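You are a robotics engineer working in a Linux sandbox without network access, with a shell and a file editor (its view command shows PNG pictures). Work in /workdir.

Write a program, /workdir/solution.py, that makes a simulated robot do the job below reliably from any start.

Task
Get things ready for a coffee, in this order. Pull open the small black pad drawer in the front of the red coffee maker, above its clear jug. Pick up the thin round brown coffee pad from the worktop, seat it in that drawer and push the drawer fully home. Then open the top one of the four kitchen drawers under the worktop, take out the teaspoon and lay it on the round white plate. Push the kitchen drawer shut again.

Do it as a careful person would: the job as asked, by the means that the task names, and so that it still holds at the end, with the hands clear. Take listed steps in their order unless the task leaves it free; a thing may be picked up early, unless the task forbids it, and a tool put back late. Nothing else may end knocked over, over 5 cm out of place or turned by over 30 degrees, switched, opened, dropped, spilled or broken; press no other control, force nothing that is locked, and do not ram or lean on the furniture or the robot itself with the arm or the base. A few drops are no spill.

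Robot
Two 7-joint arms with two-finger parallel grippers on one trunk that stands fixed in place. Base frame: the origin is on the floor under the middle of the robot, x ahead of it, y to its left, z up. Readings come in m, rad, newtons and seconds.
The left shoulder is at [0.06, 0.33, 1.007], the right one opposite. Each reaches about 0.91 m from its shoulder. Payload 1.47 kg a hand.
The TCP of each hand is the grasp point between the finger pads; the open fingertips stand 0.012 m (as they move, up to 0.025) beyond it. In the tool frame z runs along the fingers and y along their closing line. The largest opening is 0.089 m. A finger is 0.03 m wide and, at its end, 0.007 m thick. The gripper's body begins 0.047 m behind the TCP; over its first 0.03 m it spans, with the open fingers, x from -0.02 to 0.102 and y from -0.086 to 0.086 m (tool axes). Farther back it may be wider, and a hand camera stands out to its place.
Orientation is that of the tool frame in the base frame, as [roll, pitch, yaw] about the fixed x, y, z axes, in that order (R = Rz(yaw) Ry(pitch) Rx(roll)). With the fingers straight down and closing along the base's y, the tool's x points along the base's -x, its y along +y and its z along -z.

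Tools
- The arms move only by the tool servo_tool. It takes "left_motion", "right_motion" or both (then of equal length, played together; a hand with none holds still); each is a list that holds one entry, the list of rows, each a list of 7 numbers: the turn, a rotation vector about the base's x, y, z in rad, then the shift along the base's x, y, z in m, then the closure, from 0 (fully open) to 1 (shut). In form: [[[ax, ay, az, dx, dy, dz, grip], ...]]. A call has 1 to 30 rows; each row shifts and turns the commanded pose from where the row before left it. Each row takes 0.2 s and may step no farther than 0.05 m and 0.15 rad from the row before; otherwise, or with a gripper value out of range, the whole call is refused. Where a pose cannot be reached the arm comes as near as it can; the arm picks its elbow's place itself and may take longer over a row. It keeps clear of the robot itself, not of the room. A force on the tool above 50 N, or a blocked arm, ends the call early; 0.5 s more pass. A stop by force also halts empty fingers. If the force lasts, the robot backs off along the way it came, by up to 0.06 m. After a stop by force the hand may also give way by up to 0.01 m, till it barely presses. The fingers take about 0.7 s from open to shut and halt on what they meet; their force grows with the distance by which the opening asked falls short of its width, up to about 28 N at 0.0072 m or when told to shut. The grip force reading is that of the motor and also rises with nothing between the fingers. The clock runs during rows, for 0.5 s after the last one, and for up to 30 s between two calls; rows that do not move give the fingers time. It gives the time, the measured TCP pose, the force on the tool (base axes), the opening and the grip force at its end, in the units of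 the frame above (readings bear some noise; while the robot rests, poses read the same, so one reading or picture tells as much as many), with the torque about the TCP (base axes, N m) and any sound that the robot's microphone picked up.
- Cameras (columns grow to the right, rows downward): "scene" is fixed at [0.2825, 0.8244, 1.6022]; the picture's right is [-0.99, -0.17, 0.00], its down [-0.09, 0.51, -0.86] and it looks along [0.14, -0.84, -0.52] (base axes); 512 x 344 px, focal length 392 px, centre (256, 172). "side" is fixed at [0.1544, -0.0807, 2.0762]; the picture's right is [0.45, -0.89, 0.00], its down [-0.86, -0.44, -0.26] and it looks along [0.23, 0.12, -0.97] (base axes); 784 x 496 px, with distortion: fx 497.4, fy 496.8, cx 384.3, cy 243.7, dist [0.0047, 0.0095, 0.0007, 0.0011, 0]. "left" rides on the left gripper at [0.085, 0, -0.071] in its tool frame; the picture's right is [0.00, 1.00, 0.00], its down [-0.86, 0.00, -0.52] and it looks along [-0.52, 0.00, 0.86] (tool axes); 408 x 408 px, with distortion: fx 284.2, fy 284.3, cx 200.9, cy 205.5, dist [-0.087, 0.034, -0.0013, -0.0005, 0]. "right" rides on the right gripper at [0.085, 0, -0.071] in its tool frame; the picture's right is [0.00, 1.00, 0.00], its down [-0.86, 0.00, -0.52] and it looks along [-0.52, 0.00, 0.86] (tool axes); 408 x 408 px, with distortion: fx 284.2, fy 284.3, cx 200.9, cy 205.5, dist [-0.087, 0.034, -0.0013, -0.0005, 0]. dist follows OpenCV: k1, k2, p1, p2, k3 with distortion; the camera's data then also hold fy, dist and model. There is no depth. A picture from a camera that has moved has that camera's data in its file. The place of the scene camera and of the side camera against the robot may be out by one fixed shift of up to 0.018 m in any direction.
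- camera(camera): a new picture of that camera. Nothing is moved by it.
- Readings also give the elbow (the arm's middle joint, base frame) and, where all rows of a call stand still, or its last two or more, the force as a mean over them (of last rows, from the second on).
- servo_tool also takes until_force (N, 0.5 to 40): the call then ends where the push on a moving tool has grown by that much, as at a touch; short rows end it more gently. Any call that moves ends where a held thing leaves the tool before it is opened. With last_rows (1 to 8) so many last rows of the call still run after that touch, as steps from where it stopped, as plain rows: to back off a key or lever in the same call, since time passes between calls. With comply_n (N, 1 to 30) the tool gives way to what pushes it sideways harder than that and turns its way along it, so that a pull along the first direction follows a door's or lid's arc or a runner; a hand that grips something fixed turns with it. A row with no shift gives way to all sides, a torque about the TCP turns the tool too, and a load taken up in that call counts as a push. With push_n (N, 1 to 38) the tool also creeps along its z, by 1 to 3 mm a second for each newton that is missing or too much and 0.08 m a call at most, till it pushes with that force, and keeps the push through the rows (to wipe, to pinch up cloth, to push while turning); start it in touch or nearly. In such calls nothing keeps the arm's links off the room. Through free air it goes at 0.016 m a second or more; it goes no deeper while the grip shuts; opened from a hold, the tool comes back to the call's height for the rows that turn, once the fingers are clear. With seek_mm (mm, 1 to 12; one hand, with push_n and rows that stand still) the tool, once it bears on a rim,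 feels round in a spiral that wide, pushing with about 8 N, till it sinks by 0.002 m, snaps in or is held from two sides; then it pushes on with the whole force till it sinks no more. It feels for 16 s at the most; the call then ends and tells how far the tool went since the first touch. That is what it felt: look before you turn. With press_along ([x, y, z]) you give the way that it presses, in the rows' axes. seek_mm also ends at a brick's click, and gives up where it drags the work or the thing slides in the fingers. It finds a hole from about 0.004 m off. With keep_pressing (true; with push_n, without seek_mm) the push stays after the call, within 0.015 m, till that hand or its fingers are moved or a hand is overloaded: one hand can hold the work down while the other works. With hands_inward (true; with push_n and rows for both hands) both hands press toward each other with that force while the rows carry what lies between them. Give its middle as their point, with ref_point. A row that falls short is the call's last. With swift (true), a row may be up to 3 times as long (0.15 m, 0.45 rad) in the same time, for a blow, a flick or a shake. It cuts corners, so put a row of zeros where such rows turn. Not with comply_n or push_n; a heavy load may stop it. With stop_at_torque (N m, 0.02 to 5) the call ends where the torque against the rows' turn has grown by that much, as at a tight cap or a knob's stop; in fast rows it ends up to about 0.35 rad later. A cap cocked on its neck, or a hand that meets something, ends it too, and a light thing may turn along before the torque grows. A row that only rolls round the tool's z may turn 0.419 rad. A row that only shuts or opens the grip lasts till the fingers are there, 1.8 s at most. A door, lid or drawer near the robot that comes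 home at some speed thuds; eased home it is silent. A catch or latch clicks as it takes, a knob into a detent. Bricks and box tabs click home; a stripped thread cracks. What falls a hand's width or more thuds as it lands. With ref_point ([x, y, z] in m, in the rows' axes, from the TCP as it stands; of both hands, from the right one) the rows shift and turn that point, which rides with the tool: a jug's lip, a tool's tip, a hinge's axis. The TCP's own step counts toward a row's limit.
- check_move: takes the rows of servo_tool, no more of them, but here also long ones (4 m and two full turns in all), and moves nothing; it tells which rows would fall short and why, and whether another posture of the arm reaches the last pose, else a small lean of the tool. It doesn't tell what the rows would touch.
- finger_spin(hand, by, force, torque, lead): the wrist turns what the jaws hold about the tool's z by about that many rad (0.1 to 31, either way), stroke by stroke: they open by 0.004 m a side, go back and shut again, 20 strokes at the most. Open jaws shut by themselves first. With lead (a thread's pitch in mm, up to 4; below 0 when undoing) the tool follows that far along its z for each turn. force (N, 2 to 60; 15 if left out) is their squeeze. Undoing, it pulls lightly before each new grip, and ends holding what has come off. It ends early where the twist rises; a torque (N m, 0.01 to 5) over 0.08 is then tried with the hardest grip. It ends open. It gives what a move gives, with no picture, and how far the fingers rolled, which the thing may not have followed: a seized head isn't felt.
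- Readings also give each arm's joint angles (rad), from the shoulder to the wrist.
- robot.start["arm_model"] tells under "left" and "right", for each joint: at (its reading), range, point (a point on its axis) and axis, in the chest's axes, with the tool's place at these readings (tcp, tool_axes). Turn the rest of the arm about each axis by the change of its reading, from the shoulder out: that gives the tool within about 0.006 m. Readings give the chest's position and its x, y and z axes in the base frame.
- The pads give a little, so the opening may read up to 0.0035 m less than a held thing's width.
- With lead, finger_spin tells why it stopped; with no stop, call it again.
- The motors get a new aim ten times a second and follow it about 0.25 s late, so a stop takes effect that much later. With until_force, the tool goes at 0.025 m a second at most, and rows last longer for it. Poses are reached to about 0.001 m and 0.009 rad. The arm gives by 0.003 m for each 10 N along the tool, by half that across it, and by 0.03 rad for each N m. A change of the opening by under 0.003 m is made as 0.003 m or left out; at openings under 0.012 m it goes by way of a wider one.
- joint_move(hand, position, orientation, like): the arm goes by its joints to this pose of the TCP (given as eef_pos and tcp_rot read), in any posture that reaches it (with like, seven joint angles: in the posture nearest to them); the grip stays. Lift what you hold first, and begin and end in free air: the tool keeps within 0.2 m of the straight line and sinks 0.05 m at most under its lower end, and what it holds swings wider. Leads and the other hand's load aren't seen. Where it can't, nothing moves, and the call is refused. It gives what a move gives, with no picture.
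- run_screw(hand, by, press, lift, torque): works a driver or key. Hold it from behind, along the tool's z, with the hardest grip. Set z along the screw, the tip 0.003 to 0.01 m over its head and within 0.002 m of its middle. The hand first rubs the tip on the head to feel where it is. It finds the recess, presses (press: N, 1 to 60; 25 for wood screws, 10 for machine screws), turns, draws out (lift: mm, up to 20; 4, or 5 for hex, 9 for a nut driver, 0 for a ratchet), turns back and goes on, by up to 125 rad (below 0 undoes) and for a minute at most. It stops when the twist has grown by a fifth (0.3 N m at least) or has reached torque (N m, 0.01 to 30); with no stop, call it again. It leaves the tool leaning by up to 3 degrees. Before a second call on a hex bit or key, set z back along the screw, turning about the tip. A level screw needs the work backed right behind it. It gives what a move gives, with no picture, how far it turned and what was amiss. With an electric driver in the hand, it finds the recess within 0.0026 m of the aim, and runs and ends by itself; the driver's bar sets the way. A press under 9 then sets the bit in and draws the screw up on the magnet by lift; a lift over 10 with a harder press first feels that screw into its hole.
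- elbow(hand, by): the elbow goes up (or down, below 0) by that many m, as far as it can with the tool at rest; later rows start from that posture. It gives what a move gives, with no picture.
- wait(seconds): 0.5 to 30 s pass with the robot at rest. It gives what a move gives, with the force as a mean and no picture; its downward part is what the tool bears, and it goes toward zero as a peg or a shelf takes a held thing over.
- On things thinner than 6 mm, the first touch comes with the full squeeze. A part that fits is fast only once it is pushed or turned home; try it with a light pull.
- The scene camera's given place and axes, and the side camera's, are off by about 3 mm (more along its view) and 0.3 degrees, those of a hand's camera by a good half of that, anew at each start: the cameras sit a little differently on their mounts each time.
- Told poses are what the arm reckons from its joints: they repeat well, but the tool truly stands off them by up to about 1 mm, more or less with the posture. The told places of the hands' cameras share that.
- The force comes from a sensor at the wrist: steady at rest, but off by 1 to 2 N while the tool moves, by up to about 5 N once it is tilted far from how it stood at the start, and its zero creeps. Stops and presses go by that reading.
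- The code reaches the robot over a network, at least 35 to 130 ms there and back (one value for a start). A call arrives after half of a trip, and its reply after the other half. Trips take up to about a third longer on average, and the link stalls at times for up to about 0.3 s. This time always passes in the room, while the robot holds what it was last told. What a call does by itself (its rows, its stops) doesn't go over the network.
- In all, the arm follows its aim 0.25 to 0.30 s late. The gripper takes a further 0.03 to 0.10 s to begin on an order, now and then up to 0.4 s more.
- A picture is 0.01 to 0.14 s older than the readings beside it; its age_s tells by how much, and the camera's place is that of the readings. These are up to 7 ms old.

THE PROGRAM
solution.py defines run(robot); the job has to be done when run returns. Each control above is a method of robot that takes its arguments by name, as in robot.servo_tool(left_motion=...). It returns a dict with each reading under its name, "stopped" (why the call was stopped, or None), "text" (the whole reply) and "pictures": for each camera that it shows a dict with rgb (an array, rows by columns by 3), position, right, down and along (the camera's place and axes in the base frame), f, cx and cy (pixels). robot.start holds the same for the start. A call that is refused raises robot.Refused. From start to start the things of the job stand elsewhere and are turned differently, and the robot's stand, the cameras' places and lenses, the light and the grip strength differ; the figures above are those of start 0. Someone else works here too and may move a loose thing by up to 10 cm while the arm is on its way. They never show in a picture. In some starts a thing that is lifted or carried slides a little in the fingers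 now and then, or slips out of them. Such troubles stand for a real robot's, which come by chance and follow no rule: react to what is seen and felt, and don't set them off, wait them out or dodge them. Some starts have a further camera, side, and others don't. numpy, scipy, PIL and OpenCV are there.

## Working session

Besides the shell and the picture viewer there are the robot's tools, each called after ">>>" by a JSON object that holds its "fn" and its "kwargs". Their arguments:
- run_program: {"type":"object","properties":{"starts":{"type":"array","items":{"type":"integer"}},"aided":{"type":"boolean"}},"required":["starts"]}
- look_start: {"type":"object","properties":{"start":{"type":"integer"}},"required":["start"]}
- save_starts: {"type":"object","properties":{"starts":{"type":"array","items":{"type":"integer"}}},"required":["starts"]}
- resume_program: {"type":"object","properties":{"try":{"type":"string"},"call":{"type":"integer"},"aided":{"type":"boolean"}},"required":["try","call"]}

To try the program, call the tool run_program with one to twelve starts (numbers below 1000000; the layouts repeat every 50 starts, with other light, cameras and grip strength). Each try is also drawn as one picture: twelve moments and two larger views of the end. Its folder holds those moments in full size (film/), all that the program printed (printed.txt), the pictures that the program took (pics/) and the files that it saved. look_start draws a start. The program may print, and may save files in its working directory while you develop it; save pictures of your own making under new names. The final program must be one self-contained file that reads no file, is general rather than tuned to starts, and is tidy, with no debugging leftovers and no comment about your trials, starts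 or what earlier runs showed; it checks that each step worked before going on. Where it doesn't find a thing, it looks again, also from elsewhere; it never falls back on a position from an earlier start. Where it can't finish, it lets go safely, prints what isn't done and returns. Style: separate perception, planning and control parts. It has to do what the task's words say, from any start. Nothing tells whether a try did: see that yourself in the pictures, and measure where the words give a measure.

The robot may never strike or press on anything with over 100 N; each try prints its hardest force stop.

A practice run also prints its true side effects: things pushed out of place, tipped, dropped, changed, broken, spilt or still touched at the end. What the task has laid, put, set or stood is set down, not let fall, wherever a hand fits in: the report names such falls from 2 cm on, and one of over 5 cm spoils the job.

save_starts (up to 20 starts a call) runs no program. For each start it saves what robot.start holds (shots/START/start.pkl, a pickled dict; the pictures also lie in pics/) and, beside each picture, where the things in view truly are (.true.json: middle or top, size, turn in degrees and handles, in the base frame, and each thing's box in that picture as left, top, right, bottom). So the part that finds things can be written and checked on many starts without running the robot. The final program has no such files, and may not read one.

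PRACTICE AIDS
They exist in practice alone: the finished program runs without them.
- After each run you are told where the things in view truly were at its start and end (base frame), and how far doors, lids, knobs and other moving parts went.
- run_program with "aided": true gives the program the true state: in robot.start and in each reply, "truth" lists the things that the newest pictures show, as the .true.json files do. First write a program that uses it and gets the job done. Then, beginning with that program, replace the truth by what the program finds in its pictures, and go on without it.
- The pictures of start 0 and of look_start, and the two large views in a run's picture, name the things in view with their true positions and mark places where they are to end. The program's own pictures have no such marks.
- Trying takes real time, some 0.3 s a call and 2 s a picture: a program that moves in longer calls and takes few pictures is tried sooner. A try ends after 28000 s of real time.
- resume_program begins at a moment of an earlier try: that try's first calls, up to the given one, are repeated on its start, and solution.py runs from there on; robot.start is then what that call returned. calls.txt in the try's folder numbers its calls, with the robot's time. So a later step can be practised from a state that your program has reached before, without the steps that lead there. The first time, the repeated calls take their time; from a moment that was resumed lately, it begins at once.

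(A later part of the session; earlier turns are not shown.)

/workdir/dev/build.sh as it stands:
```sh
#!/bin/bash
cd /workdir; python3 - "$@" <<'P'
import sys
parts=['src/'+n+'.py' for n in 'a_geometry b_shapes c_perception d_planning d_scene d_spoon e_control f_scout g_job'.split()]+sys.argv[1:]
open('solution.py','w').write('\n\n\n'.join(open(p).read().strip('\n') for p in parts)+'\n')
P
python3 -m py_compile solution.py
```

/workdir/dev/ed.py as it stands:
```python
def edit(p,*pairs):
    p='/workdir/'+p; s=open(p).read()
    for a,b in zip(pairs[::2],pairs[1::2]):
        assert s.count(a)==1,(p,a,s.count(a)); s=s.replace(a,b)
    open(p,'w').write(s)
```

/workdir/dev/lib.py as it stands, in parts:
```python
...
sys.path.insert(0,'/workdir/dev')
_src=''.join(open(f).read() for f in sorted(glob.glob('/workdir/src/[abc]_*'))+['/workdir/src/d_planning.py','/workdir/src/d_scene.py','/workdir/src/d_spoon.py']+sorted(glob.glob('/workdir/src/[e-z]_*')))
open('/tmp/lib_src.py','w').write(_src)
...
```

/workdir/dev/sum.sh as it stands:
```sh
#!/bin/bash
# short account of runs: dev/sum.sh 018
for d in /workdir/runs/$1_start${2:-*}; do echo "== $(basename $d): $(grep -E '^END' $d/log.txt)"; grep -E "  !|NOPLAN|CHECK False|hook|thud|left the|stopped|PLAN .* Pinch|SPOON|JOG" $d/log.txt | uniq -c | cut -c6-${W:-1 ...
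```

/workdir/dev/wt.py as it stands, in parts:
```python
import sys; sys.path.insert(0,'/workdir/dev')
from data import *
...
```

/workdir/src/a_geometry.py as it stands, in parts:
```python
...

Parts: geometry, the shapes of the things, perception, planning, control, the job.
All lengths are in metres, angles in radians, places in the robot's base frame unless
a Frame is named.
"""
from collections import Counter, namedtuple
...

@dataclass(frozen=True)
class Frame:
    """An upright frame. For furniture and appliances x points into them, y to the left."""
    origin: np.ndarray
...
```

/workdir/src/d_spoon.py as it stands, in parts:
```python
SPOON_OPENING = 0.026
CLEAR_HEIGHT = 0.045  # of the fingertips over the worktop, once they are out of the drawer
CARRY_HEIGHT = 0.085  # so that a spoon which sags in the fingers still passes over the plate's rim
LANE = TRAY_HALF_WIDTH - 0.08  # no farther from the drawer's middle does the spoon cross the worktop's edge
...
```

>>> {"fn": "run_program", "kwargs": {"starts": [133,134,136,137,138,139,151,153,154,201,203,204], "aided": true}}

```text
start 133: the program ran to its end; ended at 394 s after 215 calls; force stops 0; side effects: none; picture: runs/042_start133/film.png
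truly, at the start (base frame, m): coffee maker pad drawer middle [0.864, 0.05, 1.09], slid to -0.0 (shut 0.0, open 0.115); coffee pad middle [0.643, 0.182, 0.915], turned -32.0 degrees; coffee basket top [0.875, 0.05, 1.083], turned -90.0 degrees; top cooker side unit drawer middle [0.825, 0.243, 0.778], slid to 0.0 (shut 0.0, open 0.475); plate 2h top [0.655, -0.183, 0.915], turned 0.0 degrees
truly, at the end (base frame, m): coffee maker pad drawer middle [0.863, 0.05, 1.09], slid to 0.0 (shut 0.0, open 0.115); coffee pad middle [0.87, 0.052, 1.089], turned -78.0 degrees; top cooker side unit drawer middle [0.825, 0.243, 0.778], slid to 0.0 (shut 0.0, open 0.475); teaspoon middle [0.649, -0.183, 0.926], turned 26.0 degrees; plate 2h top [0.655, -0.183, 0.915], turned 0.0 degrees
truly, parts that move: coffee maker pad drawer slides from 0 (shut) to 115 (open) mm: -0 at the start, -0 to 110.7 on the way, 0 at the end; top cooker side unit drawer slides from 0 (shut) to 475 (open) mm: 0 at the start, 0 to 420.2 on the way, 0 at the end; coffee maker switch turns from -10 (shut) to 10 (open) degrees: -10 at the start, -10 to -10 on the way, -10 at the end; coffee maker socket switch turns from -10 (shut) to 10 (open) degrees: 10 at the start, 10 to 10 on the way, 10 at the end; toaster browning dial turns from 0 (shut) to 250 (open) degrees: 100 at the start, 100 to 100 on the way, 100 at the end; egg boiler switch turns from -10 (shut) to 10 (open) degrees: -10 at the start, -10 to -10 on the way, -10 at the end; second cooker side unit drawer slides from 0 (shut) to 475 (open) mm: 0 at the start, 0 to 0 on the way, 0 at the end; toaster lever slides from 0 (shut) to 76 (open) mm: -0 at the start, -0 to -0 on the way, -0 at the end
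undone []

start 134: the program ran to its end; ended at 433 s after 257 calls; force stops 0; side effects: none; picture: runs/042_start134/film.png
truly, at the start (base frame, m): coffee maker pad drawer middle [0.764, -0.1, 1.09], slid to -0.0 (shut 0.0, open 0.115); coffee pad middle [0.632, 0.014, 0.915], turned -164.0 degrees; coffee basket top [0.775, -0.1, 1.083], turned -90.0 degrees; top cooker side unit drawer middle [0.725, 0.093, 0.778], slid to 0.0 (shut 0.0, open 0.475); plate 2h top [0.572, -0.195, 0.915], turned 88.0 degrees
truly, at the end (base frame, m): coffee maker pad drawer middle [0.764, -0.099, 1.09], slid to 0.0 (shut 0.0, open 0.115); coffee pad middle [0.776, -0.099, 1.089], turned -166.0 degrees; coffee basket top [0.775, -0.099, 1.083], turned -90.0 degrees; top cooker side unit drawer middle [0.725, 0.093, 0.778], slid to 0.0 (shut 0.0, open 0.475); teaspoon middle [0.575, -0.195, 0.927], turned -19.0 degrees; plate 2h top [0.572, -0.195, 0.915], turned 88.0 degrees
truly, parts that move: coffee maker pad drawer slides from 0 (shut) to 115 (open) mm: -0 at the start, -0 to 114.9 on the way, 0 at the end; top cooker side unit drawer slides from 0 (shut) to 475 (open) mm: 0 at the start, 0 to 348.4 on the way, 0 at the end; coffee maker switch turns from -10 (shut) to 10 (open) degrees: -10 at the start, -10 to -10 on the way, -10 at the end; coffee maker socket switch turns from -10 (shut) to 10 (open) degrees: 10 at the start, 10 to 10 on the way, 10 at the end; toaster browning dial turns from 0 (shut) to 250 (open) degrees: 100 at the start, 100 to 100 on the way, 100 at the end; toaster lever slides from 0 (shut) to 76 (open) mm: -0 at the start, -0 to -0 on the way, -0 at the end; second cooker side unit drawer slides from 0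 (shut) to 475 (open) mm: 0 at the start, 0 to 0 on the way, 0 at the end; third cooker side unit drawer slides from 0 (shut) to 475 (open) mm: 0 at the start, 0 to 0 on the way, 0 at the end
undone []

start 136: the program ran to its end; ended at 379 s after 218 calls; force stops 0; side effects: none; picture: runs/042_start136/film.png
truly, at the start (base frame, m): coffee maker pad drawer middle [0.814, -0.05, 1.09], slid to -0.0 (shut 0.0, open 0.115); coffee pad middle [0.63, 0.064, 0.915], turned -48.0 degrees; coffee basket top [0.825, -0.05, 1.083], turned -90.0 degrees; top cooker side unit drawer middle [0.775, 0.143, 0.778], slid to 0.0 (shut 0.0, open 0.475); plate 2h top [0.65, -0.22, 0.915], turned 0.0 degrees
truly, at the end (base frame, m): coffee maker pad drawer middle [0.814, -0.05, 1.09], slid to 0.0 (shut 0.0, open 0.115); coffee pad middle [0.826, -0.049, 1.089], turned -48.0 degrees; top cooker side unit drawer middle [0.775, 0.143, 0.778], slid to 0.0 (shut 0.0, open 0.475); teaspoon middle [0.653, -0.223, 0.926], turned 142.0 degrees; plate 2h top [0.65, -0.22, 0.915], turned 0.0 degrees
truly, parts that move: coffee maker pad drawer slides from 0 (shut) to 115 (open) mm: -0 at the start, -0 to 110.4 on the way, 0 at the end; top cooker side unit drawer slides from 0 (shut) to 475 (open) mm: 0 at the start, 0 to 398.6 on the way, 0 at the end; coffee maker switch turns from -10 (shut) to 10 (open) degrees: -10 at the start, -10 to -10 on the way, -10 at the end; coffee maker socket switch turns from -10 (shut) to 10 (open) degrees: 10 at the start, 10 to 10 on the way, 10 at the end; toaster browning dial turns from 0 (shut) to 250 (open) degrees: 100 at the start, 100 to 100 on the way, 100 at the end; second cooker side unit drawer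 slides from 0 (shut) to 475 (open) mm: 0 at the start, 0 to 0 on the way, 0 at the end; toaster lever slides from 0 (shut) to 76 (open) mm: -0 at the start, -0 to -0 on the way, -0 at the end; third cooker side unit drawer slides from 0 (shut) to 475 (open) mm: 0 at the start, 0 to 0 on the way, 0 at the end
undone []

start 137: the program ran to its end; ended at 442 s after 237 calls; force stops 0; side effects: none; picture: runs/042_start137/film.png
truly, at the start (base frame, m): coffee maker pad drawer middle [0.714, -0.05, 1.09], slid to -0.0 (shut 0.0, open 0.115); coffee pad middle [0.485, 0.077, 0.915], turned 142.0 degrees; coffee basket top [0.725, -0.05, 1.083], turned -90.0 degrees; top cooker side unit drawer middle [0.675, 0.143, 0.778], slid to 0.0 (shut 0.0, open 0.475); plate 2h top [0.514, -0.257, 0.915], turned -7.0 degrees; plate middle [0.514, -0.257, 0.921], turned -7.0 degrees; coffee pad dish middle [0.55, 0.2, 0.922], turned -90.0 degrees
truly, at the end (base frame, m): coffee maker pad drawer middle [0.713, -0.05, 1.09], slid to 0.0 (shut 0.0, open 0.115); coffee pad middle [0.727, -0.05, 1.089], turned 97.0 degrees; top cooker side unit drawer middle [0.675, 0.143, 0.778], slid to 0.0 (shut 0.0, open 0.475); teaspoon middle [0.513, -0.256, 0.927], turned 44.0 degrees; plate 2h top [0.514, -0.257, 0.915], turned -7.0 degrees
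truly, parts that move: coffee maker pad drawer slides from 0 (shut) to 115 (open) mm: -0 at the start, -0 to 109.9 on the way, 0 at the end; top cooker side unit drawer slides from 0 (shut) to 475 (open) mm: 0 at the start, 0 to 300.1 on the way, 0 at the end; coffee maker switch turns from -10 (shut) to 10 (open) degrees: -10 at the start, -10 to -10 on the way, -10 at the end; toaster browning dial turns from 0 (shut) to 250 (open) degrees: 100 at the start, 100 to 100 on the way, 100 at the end; toaster lever slides from 0 (shut) to 76 (open) mm: -0 at the start, -0 to -0 on the way, -0 at the end; coffee maker socket switch turns from -10 (shut) to 10 (open) degrees: 10 at the start, 10 to 10 on the way, 10 at the end; second cooker side unit drawer slides from 0 (shut) to 475 (open) mm: 0 at the start, 0 to 0 on the way, 0 at the end; toaster cancel button slides from 0 (shut) to 2 (open) mm: -0 at the start, -0 to -0 on the way, -0 at the end
undone []

start 138: the program ran to its end; ended at 430 s after 238 calls; force stops 0; side effects: none; picture: runs/042_start138/film.png
truly, at the start (base frame, m): coffee maker pad drawer middle [0.764, -0.05, 1.09], slid to -0.0 (shut 0.0, open 0.115); coffee pad middle [0.543, 0.063, 0.915], turned 54.0 degrees; coffee basket top [0.775, -0.05, 1.083], turned -90.0 degrees; top cooker side unit drawer middle [0.725, 0.143, 0.778], slid to 0.0 (shut 0.0, open 0.475); plate 2h top [0.555, -0.292, 0.915], turned -2.0 degrees
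truly, at the end (base frame, m): coffee maker pad drawer middle [0.764, -0.05, 1.09], slid to 0.0 (shut 0.0, open 0.115); coffee pad middle [0.774, -0.051, 1.089], turned 53.0 degrees; top cooker side unit drawer middle [0.725, 0.143, 0.778], slid to 0.0 (shut 0.0, open 0.475); teaspoon middle [0.561, -0.3, 0.926], turned 177.0 degrees; plate 2h top [0.555, -0.292, 0.915], turned -2.0 degrees
truly, parts that move: coffee maker pad drawer slides from 0 (shut) to 115 (open) mm: -0 at the start, -0 to 111.9 on the way, 0 at the end; top cooker side unit drawer slides from 0 (shut) to 475 (open) mm: 0 at the start, 0 to 348.4 on the way, 0 at the end; egg boiler switch turns from -10 (shut) to 10 (open) degrees: -10 at the start, -10 to -10 on the way, -10 at the end; coffee maker switch turns from -10 (shut) to 10 (open) degrees: -10 at the start, -10 to -10 on the way, -10 at the end; toaster browning dial turns from 0 (shut) to 250 (open) degrees: 100 at the start, 100 to 100 on the way, 100 at the end; toaster cancel button slides from 0 (shut) to 2 (open) mm: -0 at the start, -0 to -0 on the way, -0 at the end; toaster lever slides from 0 (shut) to 76 (open) mm: -0 at the start, -0 to -0 on the way, -0 at the end; coffee maker socket switch turns from -10 (shut) to 10 (open) degrees: 10 at the start, 10 to 10 on the way, 10 at the end
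undone []

start 139: the program ran to its end; ended at 374 s after 214 calls; force stops 0; side effects: none; picture: runs/042_start139/film.png
truly, at the start (base frame, m): coffee maker pad drawer middle [0.764, -0.05, 1.09], slid to -0.0 (shut 0.0, open 0.115); coffee pad middle [0.543, 0.084, 0.915], turned -137.0 degrees; coffee basket top [0.775, -0.05, 1.083], turned -90.0 degrees; top cooker side unit drawer middle [0.725, 0.143, 0.778], slid to 0.0 (shut 0.0, open 0.475); plate 2h top [0.557, -0.088, 0.915], turned 92.0 degrees
truly, at the end (base frame, m): coffee maker pad drawer middle [0.763, -0.05, 1.09], slid to 0.0 (shut 0.0, open 0.115); coffee pad middle [0.773, -0.049, 1.089], turned 155.0 degrees; top cooker side unit drawer middle [0.725, 0.143, 0.778], slid to 0.0 (shut 0.0, open 0.475); teaspoon middle [0.553, -0.09, 0.926], turned 41.0 degrees; plate 2h top [0.557, -0.088, 0.915], turned 92.0 degrees
truly, parts that move: coffee maker pad drawer slides from 0 (shut) to 115 (open) mm: -0 at the start, -0 to 112.3 on the way, 0 at the end; top cooker side unit drawer slides from 0 (shut) to 475 (open) mm: 0 at the start, 0 to 348.8 on the way, 0 at the end; egg boiler switch turns from -10 (shut) to 10 (open) degrees: -10 at the start, -10 to -10 on the way, -10 at the end; coffee maker switch turns from -10 (shut) to 10 (open) degrees: -10 at the start, -10 to -10 on the way, -10 at the end; toaster browning dial turns from 0 (shut) to 250 (open) degrees: 100 at the start, 100 to 100 on the way, 100 at the end; toaster lever slides from 0 (shut) to 76 (open) mm: -0 at the start, -0 to -0 on the way, -0 at the end; coffee maker socket switch turns from -10 (shut) to 10 (open) degrees: 10 at the start, 10 to 10 on the way, 10 at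 the end; second cooker side unit drawer slides from 0 (shut) to 475 (open) mm: 0 at the start, 0 to 0 on the way, 0 at the end
undone []

start 151: the program ran to its end; ended at 529 s after 311 calls; force stops 0; side effects: none; picture: runs/042_start151/film.png
truly, at the start (base frame, m): coffee maker pad drawer middle [0.54, -0.54, 1.09], slid to -0.0 (shut 0.0, open 0.115); coffee pad middle [0.542, -0.353, 0.915], turned -14.0 degrees; top cooker side unit drawer middle [0.649, -0.376, 0.778], slid to 0.0 (shut 0.0, open 0.475); plate 2h top [0.337, -0.477, 0.915], turned -132.0 degrees; egg boiler lid middle [0.233, -0.898, 1.023], turned -135.0 degrees; egg boiler switch middle [0.165, -0.819, 0.943], turned to -10.0 degrees (shut -10.0, open 10.0)
truly, at the end (base frame, m): coffee maker pad drawer middle [0.54, -0.54, 1.09], slid to 0.0 (shut 0.0, open 0.115); coffee pad middle [0.549, -0.549, 1.089], turned 54.0 degrees; top cooker side unit drawer middle [0.649, -0.376, 0.778], slid to 0.0 (shut 0.0, open 0.475); teaspoon middle [0.345, -0.47, 0.926], turned -82.0 degrees; plate 2h top [0.337, -0.477, 0.915], turned -132.0 degrees; egg boiler switch middle [0.165, -0.819, 0.943], turned to -10.0 degrees (shut -10.0, open 10.0); egg boiler lid middle [0.233, -0.898, 1.023], turned -135.0 degrees; coffee maker switch middle [0.414, -0.612, 0.943], turned to -10.0 degrees (shut -10.0, open 10.0); plate middle [0.337, -0.477, 0.921], turned -132.0 degrees; coffee maker tank middle [0.493, -0.688, 1.01], turned -135.0 degrees; egg boiler middle [0.218, -0.882, 0.945], turned -135.0 degrees
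truly, parts that move: coffee maker pad drawer slides from 0 (shut) to 115 (open) mm: -0 at the start, -0 to 110.5 on the way, 0 at the end; top cooker side unit drawer slides from 0 (shut) to 475 (open) mm: 0 at the start, 0 to 190.8 on the way, 0 at the end; egg boiler switch turns from -10 (shut) to 10 (open) degrees: -10 at the start, -10 to -10 on the way, -10 at the end; coffee maker switch turns from -10 (shut) to 10 (open) degrees: -10 at the start, -10 to -10 on the way, -10 at the end; coffee maker socket switch turns from -10 (shut) to 10 (open) degrees: 10 at the start, 10 to 10 on the way, 10 at the end; toaster browning dial turns from 0 (shut) to 250 (open) degrees: 100 at the start, 100 to 100 on the way, 100 at the end; toaster cancel button slides from 0 (shut) to 2 (open) mm: -0 at the start, -0 to -0 on the way, -0 at the end; toaster lever slides from 0 (shut) to 76 (open) mm: -0 at the start, -0 to -0 on the way, -0 at the end
undone []

start 153: the program ran to its end; ended at 461 s after 271 calls; force stops 0; side effects: none; picture: runs/042_start153/film.png
truly, at the start (base frame, m): coffee maker pad drawer middle [0.858, 0.151, 1.09], slid to -0.0 (shut 0.0, open 0.115); coffee pad middle [0.651, 0.102, 0.915], turned -124.0 degrees; top cooker side unit drawer middle [0.694, 0.26, 0.778], slid to 0.0 (shut 0.0, open 0.475); plate 2h top [0.8, -0.084, 0.915], turned 45.0 degrees
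truly, at the end (base frame, m): coffee maker pad drawer middle [0.858, 0.151, 1.09], slid to 0.0 (shut 0.0, open 0.115); coffee pad middle [0.865, 0.161, 1.089], turned -125.0 degrees; top cooker side unit drawer middle [0.694, 0.26, 0.778], slid to 0.0 (shut 0.0, open 0.475); teaspoon middle [0.801, -0.081, 0.926], turned -133.0 degrees; plate 2h top [0.8, -0.084, 0.915], turned 45.0 degrees; kettle middle [0.302, 0.787, 1.024], turned 135.0 degrees; mug middle [0.061, 0.716, 0.956], turned -15.0 degrees; kettle base middle [0.324, 0.765, 0.921], turned 135.0 degrees
truly, parts that move: coffee maker pad drawer slides from 0 (shut) to 115 (open) mm: -0 at the start, -0 to 111.1 on the way, 0 at the end; top cooker side unit drawer slides from 0 (shut) to 475 (open) mm: 0 at the start, 0 to 242.8 on the way, 0 at the end; coffee maker switch turns from -10 (shut) to 10 (open) degrees: -10 at the start, -10 to -10 on the way, -10 at the end; toaster lever slides from 0 (shut) to 76 (open) mm: -0 at the start, -0 to -0 on the way, -0 at the end; toaster browning dial turns from 0 (shut) to 250 (open) degrees: 100 at the start, 100 to 100 on the way, 100 at the end; toaster cancel button slides from 0 (shut) to 2 (open) mm: -0 at the start, -0 to -0 on the way, -0 at the end; second cooker side unit drawer slides from 0 (shut) to 475 (open) mm: 0 at the start, 0 to 0 on the way, 0 at the end; third cooker side unit drawer slides from 0 (shut) to 475 (open) mm: 0 at the start, 0 to 0 on the way, 0 at the end
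undone []

start 154: the program ran to its end; ended at 366 s after 210 calls; force stops 0; side effects: none; picture: runs/042_start154/film.png
truly, at the start (base frame, m): coffee maker pad drawer middle [0.54, -0.54, 1.09], slid to -0.0 (shut 0.0, open 0.115); coffee pad middle [0.518, -0.359, 0.915], turned -34.0 degrees; top cooker side unit drawer middle [0.649, -0.376, 0.778], slid to 0.0 (shut 0.0, open 0.475); plate 2h top [0.325, -0.487, 0.915], turned 52.0 degrees; egg boiler switch middle [0.165, -0.819, 0.943], turned to -10.0 degrees (shut -10.0, open 10.0); egg boiler lid middle [0.233, -0.898, 1.023], turned -135.0 degrees; plate middle [0.325, -0.487, 0.921], turned 52.0 degrees; coffee maker switch middle [0.414, -0.612, 0.943], turned to -10.0 degrees (shut -10.0, open 10.0); coffee maker tank middle [0.493, -0.688, 1.01], turned -135.0 degrees; egg boiler middle [0.218, -0.882, 0.945], turned -135.0 degrees
truly, at the end (base frame, m): coffee maker pad drawer middle [0.539, -0.541, 1.09], slid to 0.0 (shut 0.0, open 0.115); coffee pad middle [0.55, -0.547, 1.089], turned -12.0 degrees; top cooker side unit drawer middle [0.649, -0.376, 0.778], slid to 0.0 (shut 0.0, open 0.475); teaspoon middle [0.322, -0.491, 0.926], turned 46.0 degrees; plate 2h top [0.325, -0.487, 0.915], turned 52.0 degrees; egg boiler switch middle [0.165, -0.819, 0.943], turned to -10.0 degrees (shut -10.0, open 10.0); egg boiler lid middle [0.233, -0.898, 1.023], turned -135.0 degrees; plate middle [0.325, -0.487, 0.921], turned 52.0 degrees; coffee maker switch middle [0.414, -0.613, 0.943], turned to -10.0 degrees (shut -10.0, open 10.0); coffee maker tank middle [0.493, -0.689, 1.01], turned -135.0 degrees; egg boiler middle [0.218, -0.882, 0.945], turned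 -135.0 degrees
truly, parts that move: coffee maker pad drawer slides from 0 (shut) to 115 (open) mm: -0 at the start, -0 to 112.5 on the way, 0 at the end; top cooker side unit drawer slides from 0 (shut) to 475 (open) mm: 0 at the start, 0 to 190.9 on the way, 0 at the end; egg boiler switch turns from -10 (shut) to 10 (open) degrees: -10 at the start, -10 to -10 on the way, -10 at the end; coffee maker switch turns from -10 (shut) to 10 (open) degrees: -10 at the start, -10 to -10 on the way, -10 at the end; coffee maker socket switch turns from -10 (shut) to 10 (open) degrees: 10 at the start, 10 to 10 on the way, 10 at the end; toaster browning dial turns from 0 (shut) to 250 (open) degrees: 100 at the start, 100 to 100 on the way, 100 at the end; toaster cancel button slides from 0 (shut) to 2 (open) mm: -0 at the start, -0 to -0 on the way, -0 at the end; toaster lever slides from 0 (shut) to 76 (open) mm: -0 at the start, -0 to -0 on the way, -0 at the end
undone []

start 201: the program ran to its end; ended at 565 s after 332 calls; force stops 0; side effects: none; picture: runs/042_start201/film.png
truly, at the start (base frame, m): coffee maker pad drawer middle [0.54, -0.54, 1.09], slid to -0.0 (shut 0.0, open 0.115); coffee pad middle [0.542, -0.353, 0.915], turned -14.0 degrees; top cooker side unit drawer middle [0.649, -0.376, 0.778], slid to 0.0 (shut 0.0, open 0.475); plate 2h top [0.337, -0.477, 0.915], turned -132.0 degrees
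truly, at the end (base frame, m): coffee maker pad drawer middle [0.542, -0.538, 1.09], slid to 0.0 (shut 0.0, open 0.115); coffee pad middle [0.551, -0.544, 1.089], turned 53.0 degrees; top cooker side unit drawer middle [0.649, -0.376, 0.778], slid to 0.0 (shut 0.0, open 0.475); teaspoon middle [0.328, -0.466, 0.923], turned -37.0 degrees; plate 2h top [0.337, -0.477, 0.915], turned -132.0 degrees; egg boiler switch middle [0.165, -0.819, 0.943], turned to -10.0 degrees (shut -10.0, open 10.0); egg boiler lid middle [0.233, -0.898, 1.023], turned -135.0 degrees; coffee maker switch middle [0.415, -0.609, 0.943], turned to -10.0 degrees (shut -10.0, open 10.0); plate middle [0.337, -0.477, 0.921], turned -132.0 degrees; coffee maker tank middle [0.493, -0.686, 1.01], turned -136.0 degrees; egg boiler middle [0.218, -0.882, 0.945], turned -135.0 degrees
truly, parts that move: coffee maker pad drawer slides from 0 (shut) to 115 (open) mm: -0 at the start, -0 to 111.2 on the way, 0 at the end; top cooker side unit drawer slides from 0 (shut) to 475 (open) mm: 0 at the start, 0 to 190.9 on the way, 0 at the end; coffee maker switch turns from -10 (shut) to 10 (open) degrees: -10 at the start, -10 to -10 on the way, -10 at the end; coffee maker socket switch turns from -10 (shut) to 10 (open) degrees: 10 at the start, 10 to 10 on the way, 10 at the end; toaster browning dial turns from 0 (shut) to 250 (open) degrees: 100 at the start, 100 to 100 on the way, 100 at the end; toaster cancel button slides from 0 (shut) to 2 (open) mm: -0 at the start, -0 to -0 on the way, -0 at the end; toaster lever slides from 0 (shut) to 76 (open) mm: -0 at the start, -0 to -0 on the way, -0 at the end; second cooker side unit drawer slides from 0 (shut) to 475 (open) mm: 0 at the start, 0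 to 0 on the way, 0 at the end
undone []

start 203: the program ran to its end; ended at 504 s after 299 calls; force stops 0; side effects: none; picture: runs/042_start203/film.png
truly, at the start (base frame, m): coffee maker pad drawer middle [0.858, 0.151, 1.09], slid to -0.0 (shut 0.0, open 0.115); coffee pad middle [0.651, 0.102, 0.915], turned -124.0 degrees; coffee basket top [0.866, 0.159, 1.083], turned -45.0 degrees; top cooker side unit drawer middle [0.694, 0.26, 0.778], slid to 0.0 (shut 0.0, open 0.475); plate 2h top [0.8, -0.084, 0.915], turned 45.0 degrees; toaster browning dial middle [0.51, 0.397, 0.948], turned to 100.0 degrees (shut 0.0, open 250.0); coffee pad dish middle [0.566, 0.212, 0.922], turned -45.0 degrees; toaster cancel button middle [0.47, 0.442, 0.948], slid to -0.0 (shut 0.0, open 0.002); toaster lever middle [0.566, 0.496, 1.036], slid to -0.0 (shut 0.0, open 0.076)
truly, at the end (base frame, m): coffee maker pad drawer middle [0.858, 0.152, 1.09], slid to 0.0 (shut 0.0, open 0.115); coffee pad middle [0.866, 0.161, 1.089], turned -124.0 degrees; coffee basket top [0.866, 0.16, 1.083], turned -45.0 degrees; top cooker side unit drawer middle [0.694, 0.26, 0.778], slid to 0.0 (shut 0.0, open 0.475); teaspoon middle [0.802, -0.078, 0.926], turned -152.0 degrees; plate 2h top [0.8, -0.084, 0.915], turned 45.0 degrees; kettle lid middle [0.321, 0.767, 1.125], turned to -0.0 degrees (shut 0.0, open 82.0); mug middle [0.061, 0.716, 0.956], turned -15.0 degrees; kettle middle [0.302, 0.787, 1.024], turned 135.0 degrees; kettle base middle [0.324, 0.765, 0.921], turned 135.0 degrees
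truly, parts that move: coffee maker pad drawer slides from 0 (shut) to 115 (open) mm: -0 at the start, -0 to 111.7 on the way, 0 at the end; top cooker side unit drawer slides from 0 (shut) to 475 (open) mm: 0 at the start, 0 to 240 on the way, 0 at the end; toaster browning dial turns from 0 (shut) to 250 (open) degrees: 100 at the start, 100 to 100 on the way, 100 at the end; toaster cancel button slides from 0 (shut) to 2 (open) mm: -0 at the start, -0 to -0 on the way, -0 at the end; toaster lever slides from 0 (shut) to 76 (open) mm: -0 at the start, -0 to -0 on the way, -0 at the end; kettle lid turns from 0 (shut) to 82 (open) degrees: -0 at the start, -0 to -0 on the way, -0 at the end; coffee maker switch turns from -10 (shut) to 10 (open) degrees: -10 at the start, -10 to -10 on the way, -10 at the end; second cooker side unit drawer slides from 0 (shut) to 475 (open) mm: 0 at the start, 0 to 0 on the way, 0 at the end
undone []

start 204: the program ran to its end; ended at 334 s after 205 calls; force stops 0; side effects: none; picture: runs/042_start204/film.png
truly, at the start (base frame, m): coffee maker pad drawer middle [0.54, -0.54, 1.09], slid to -0.0 (shut 0.0, open 0.115); coffee pad middle [0.518, -0.359, 0.915], turned -34.0 degrees; top cooker side unit drawer middle [0.649, -0.376, 0.778], slid to 0.0 (shut 0.0, open 0.475); plate 2h top [0.325, -0.487, 0.915], turned 52.0 degrees
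truly, at the end (base frame, m): coffee maker pad drawer middle [0.539, -0.54, 1.09], slid to 0.0 (shut 0.0, open 0.115); coffee pad middle [0.546, -0.548, 1.089], turned -12.0 degrees; top cooker side unit drawer middle [0.649, -0.376, 0.778], slid to 0.0 (shut 0.0, open 0.475); teaspoon middle [0.32, -0.488, 0.926], turned 25.0 degrees; plate 2h top [0.325, -0.487, 0.915], turned 52.0 degrees; egg boiler switch middle [0.165, -0.819, 0.943], turned to -10.0 degrees (shut -10.0, open 10.0); egg boiler lid middle [0.233, -0.898, 1.023], turned -135.0 degrees; plate middle [0.325, -0.487, 0.921], turned 52.0 degrees; coffee maker switch middle [0.414, -0.613, 0.943], turned to -10.0 degrees (shut -10.0, open 10.0); coffee maker tank middle [0.493, -0.689, 1.01], turned -135.0 degrees; egg boiler middle [0.218, -0.882, 0.945], turned -135.0 degrees
truly, parts that move: coffee maker pad drawer slides from 0 (shut) to 115 (open) mm: -0 at the start, -0 to 110.3 on the way, 0 at the end; top cooker side unit drawer slides from 0 (shut) to 475 (open) mm: 0 at the start, 0 to 191 on the way, 0 at the end; egg boiler switch turns from -10 (shut) to 10 (open) degrees: -10 at the start, -10 to -10 on the way, -10 at the end; coffee maker switch turns from -10 (shut) to 10 (open) degrees: -10 at the start, -10 to -10 on the way, -10 at the end; coffee maker socket switch turns from -10 (shut) to 10 (open) degrees: 10 at the start, 10 to 10 on the way, 10 at the end; toaster browning dial turns from 0 (shut) to 250 (open) degrees: 100 at the start, 100 to 100 on the way, 100 at the end; toaster lever slides from 0 (shut) to 76 (open) mm: -0 at the start, -0 to -0 on the way, -0 at the end; toaster cancel button slides from 0 (shut) to 2 (open) mm: -0 at the start, -0 to -0 on the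 way, -0 at the end
undone []
```

```bash
cd /workdir; for s in 151 201 203 134; do W=150 dev/sum.sh 042 $s; done; grep -v "   view" runs/042_start201/log.txt | sed -n '/PLAN right Pinch/,/STEP push the kitchen/p' | cut -c1-150
```

```text
== 042_start151: END [] cpu 111
 1   SPOON err ([-3, 1, -8], 0) spoon [57, -59, -29] yaw -20 tilt 0 out 191
 1   JOG 91 out 191
 1 CHECK False
 1   SPOON err ([2, 0, -8], -2) spoon [-30, -63, -29] yaw -18 tilt 18 out 191
 1   JOG 70 out 189
 1 CHECK False
 1   SPOON err ([4, -1, -8], 1) spoon [-52, -63, -29] yaw -18 tilt 18 out 189
 1   SPOON err ([1, 0, -8], -1) spoon [-52, -63, -29] yaw -18 tilt 18 out 189
 1   JOG -16 out 189
 1 CHECK False
 1   SPOON err ([2, 0, -8], -1) spoon [-52, -63, -29] yaw -18 tilt 18 out 189
 1   JOG -14 out 189
 1 CHECK False
 1   SPOON err ([1, -1, -8], -2) spoon [-51, -63, -29] yaw -18 tilt 18 out 189
 1   JOG -15 out 192
 1 CHECK False
 1   SPOON err ([0, -1, -8], -1) spoon [-52, -63, -29] yaw -18 tilt 18 out 192
 1   PLAN right Pinch [-0.028, -0.175, 0.14, 0.0, 0.0] 5.41 free 4 cpu 103
== 042_start201: END [] cpu 125
 1   SPOON err ([1, 2, -8], 1) spoon [57, -59, -29] yaw -20 tilt 0 out 191
 1   JOG 95 out 191
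 1 CHECK False
 1   SPOON err ([2, 1, -8], -2) spoon [-12, -63, -29] yaw -18 tilt 18 out 191
 1   JOG 26 out 192
 1 CHECK False
 1   SPOON err ([0, 1, -8], -3) spoon [-37, -63, -29] yaw -17 tilt 18 out 192
 1   JOG 70 out 190
 1 CHECK False
 1   SPOON err ([2, 1, -8], 0) spoon [-53, -63, -29] yaw -17 tilt 18 out 190
 1   SPOON err ([1, 1, -8], 0) spoon [-53, -63, -29] yaw -17 tilt 18 out 190
 1   JOG -16 out 190
 1 CHECK False
 1   SPOON err ([0, 1, -8], -1) spoon [-53, -63, -29] yaw -17 tilt 18 out 190
 1   JOG -16 out 191
 1 CHECK False
 1   SPOON err ([1, 1, -8], -1) spoon [-34, -62, -29] yaw -16 tilt 18 out 191
 1   JOG 70 out 190
 1 CHECK False
 2   SPOON err ([1, 1, -8], 0) spoon [-52, -62, -29] yaw -16 tilt 18 out 190
 2   NOPLAN begin_pinch 26
 1   PLAN right Pinch [-0.028, -0.175, -0.279, 0.0, 0.419] 8.08 free 4 cpu 117
== 042_start203: END [] cpu 98
 1      slide_home r t 96.2 p [804, 98, 1102] F [0.1, 0.3, 0.7] w 0.04 FELT heard: thud
 2   SPOON err None spoon [74, -144, -27] yaw -108 tilt 18 out 242
 1   JOG 100 out 241
 1 CHECK False
 1   SPOON err ([2, 2, -10], 2) spoon [-29, -135, -27] yaw -134 tilt 13 out 241
 1   JOG 33 out 242
 1 CHECK False
 1   SPOON err ([1, 0, -10], 1) spoon [-42, -134, -27] yaw -135 tilt 13 out 242
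 1   PLAN right Pinch [-0.028, -0.524, 0.0, 3.142, 0.0] 1.99 free 11 cpu 89
== 042_start134: END [] cpu 74
 1 CHECK False
 1   SPOON err ([11, 2, -13], 0) spoon [35, -98, -24] yaw 1 tilt 0 out 353
 1   JOG 145 out 353
 1 CHECK False
 1   SPOON err ([2, 3, -13], 1) spoon [-67, -98, -24] yaw 1 tilt 0 out 353
 1   PLAN right Pinch [-0.012, 0.0, 0.0, 0.0, 0.0] 0.1 free 23 cpu 65
  PLAN right Pinch [-0.028, -0.175, -0.279, 0.0, 0.419] 8.08 free 4 cpu 117
     descend r t 479.9 p [391, -178, 805] F [-0.3, 0.2, 0.4] w 0.026 
     feel r t 482.4 p [386, -179, 792] F [-0.4, -0.1, 0.9] w 0.0255 FELT
     set_width r t 483.4 p [386, -179, 792] F [-0.1, 0.2, 0.4] w 0.0127 
     feel r t 484.7 p [387, -179, 790] F [-0.2, 0.2, 0.9] w 0.0127 FELT
     set_width r t 485.7 p [387, -179, 791] F [0.2, 0.1, 3.5] w 0.0073 
     ascend r t 495.5 p [382, -170, 980] F [-0.4, 0.0, 0.0] w 0.0029 
     carry_spoon r t 499.5 p [317, -454, 1020] F [-0.2, 0.2, 0.0] w 0.0029 
  PLATEBELOW err [1, 0, 0] 103
     feel r t 503.6 p [318, -453, 956] F [-0.2, 0.1, 0.3] w 0.0029 
     feel r t 505.0 p [318, -454, 953] F [-0.3, -0.1, 1.0] w 0.0029 FELT
     set_width r t 506.0 p [318, -453, 953] F [-0.5, 0.2, 0.6] w 0.026 
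     set_width r t 509.6 p [303, -441, 1117] F [-0.3, 0.3, 0.2] w 0.0889 
    score 0.58 least 0.21
  PLATE err [-1, 3, 0] [-5, 10, 0]
CHECK True
STEP push the kitchen drawer shut 1 t 510.4
```

```bash
cd /workdir; cat > /tmp/t4.py <<'EOF'
import sys; sys.path.insert(0,'/workdir/dev')
from ed import edit
BAR='# '+'='*86+'\n'
edit('src/a_geometry.py','''Parts: geometry, the shapes of the things, perception, planning, control, the job.
All lengths are in metres, angles in radians, places in the robot's base frame unless
a Frame is named.
''','''Parts: geometry, the shapes of the things, perception, planning, control, looking, the job.
All lengths are in metres, angles in radians, places in the robot's base frame unless
a Frame is named.
''')
edit('src/d_scene.py','''@dataclass
class Scene:''',BAR+'# Planning: the scene, and the options for each step in it\n'+BAR+'''
@dataclass
class Scene:''')
edit('src/d_spoon.py','''SPOON_OPENING = 0.026
''',BAR+'# Planning: getting the teaspoon out of the drawer\n'+BAR+'''
SPOON_OPENING = 0.026
''')
EOF
python3 /tmp/t4.py; dev/build.sh; wc -l solution.py; awk 'length>120' solution.py; grep -nE "open\(|pickle|truth|print\(" solution.py; grep -n "^# [A-Z]" solution.py; rm -rf old/src_043; cp -r src old/src_043; cp solution.py old/solution_043.py; md5sum solution.py
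```

```text
1989 solution.py
1705:                print(f"Trying to {step.words}: {trouble}.")
1753:    def basket_is_open(self):
1853:    def drawer_is_open(self):
1987:        print(f"Not done: {'; '.join(undone)}.")
1989:        print("The pad is in the coffee maker and the teaspoon is on the plate.")
20:# Geometry
140:# Shapes: the build of the robot and of the things it handles (never their places)
151:# Kitchen units, from the upper front edge of the worktop.
157:# Kitchen drawer, from the middle of its handle's bar.
172:# Coffee maker, from the worktop under the middle of its shut pad drawer (the basket).
187:# The teaspoon, from under its middle towards the bowl: rows of (x, half width, height of the edge).
256:# Perception: finding things in pictures
702:# Planning: postures and paths that are in reach and keep clear
880:# Planning: the scene, and the options for each step in it
1143:# Planning: getting the teaspoon out of the drawer
1269:# Control: moving the arms and reading the sensors
1485:# Looking: where to point the cameras, and what to conclude from their pictures
1679:# The job
580752eda98a0d5c6eeeb060e42d340b  solution.py
```

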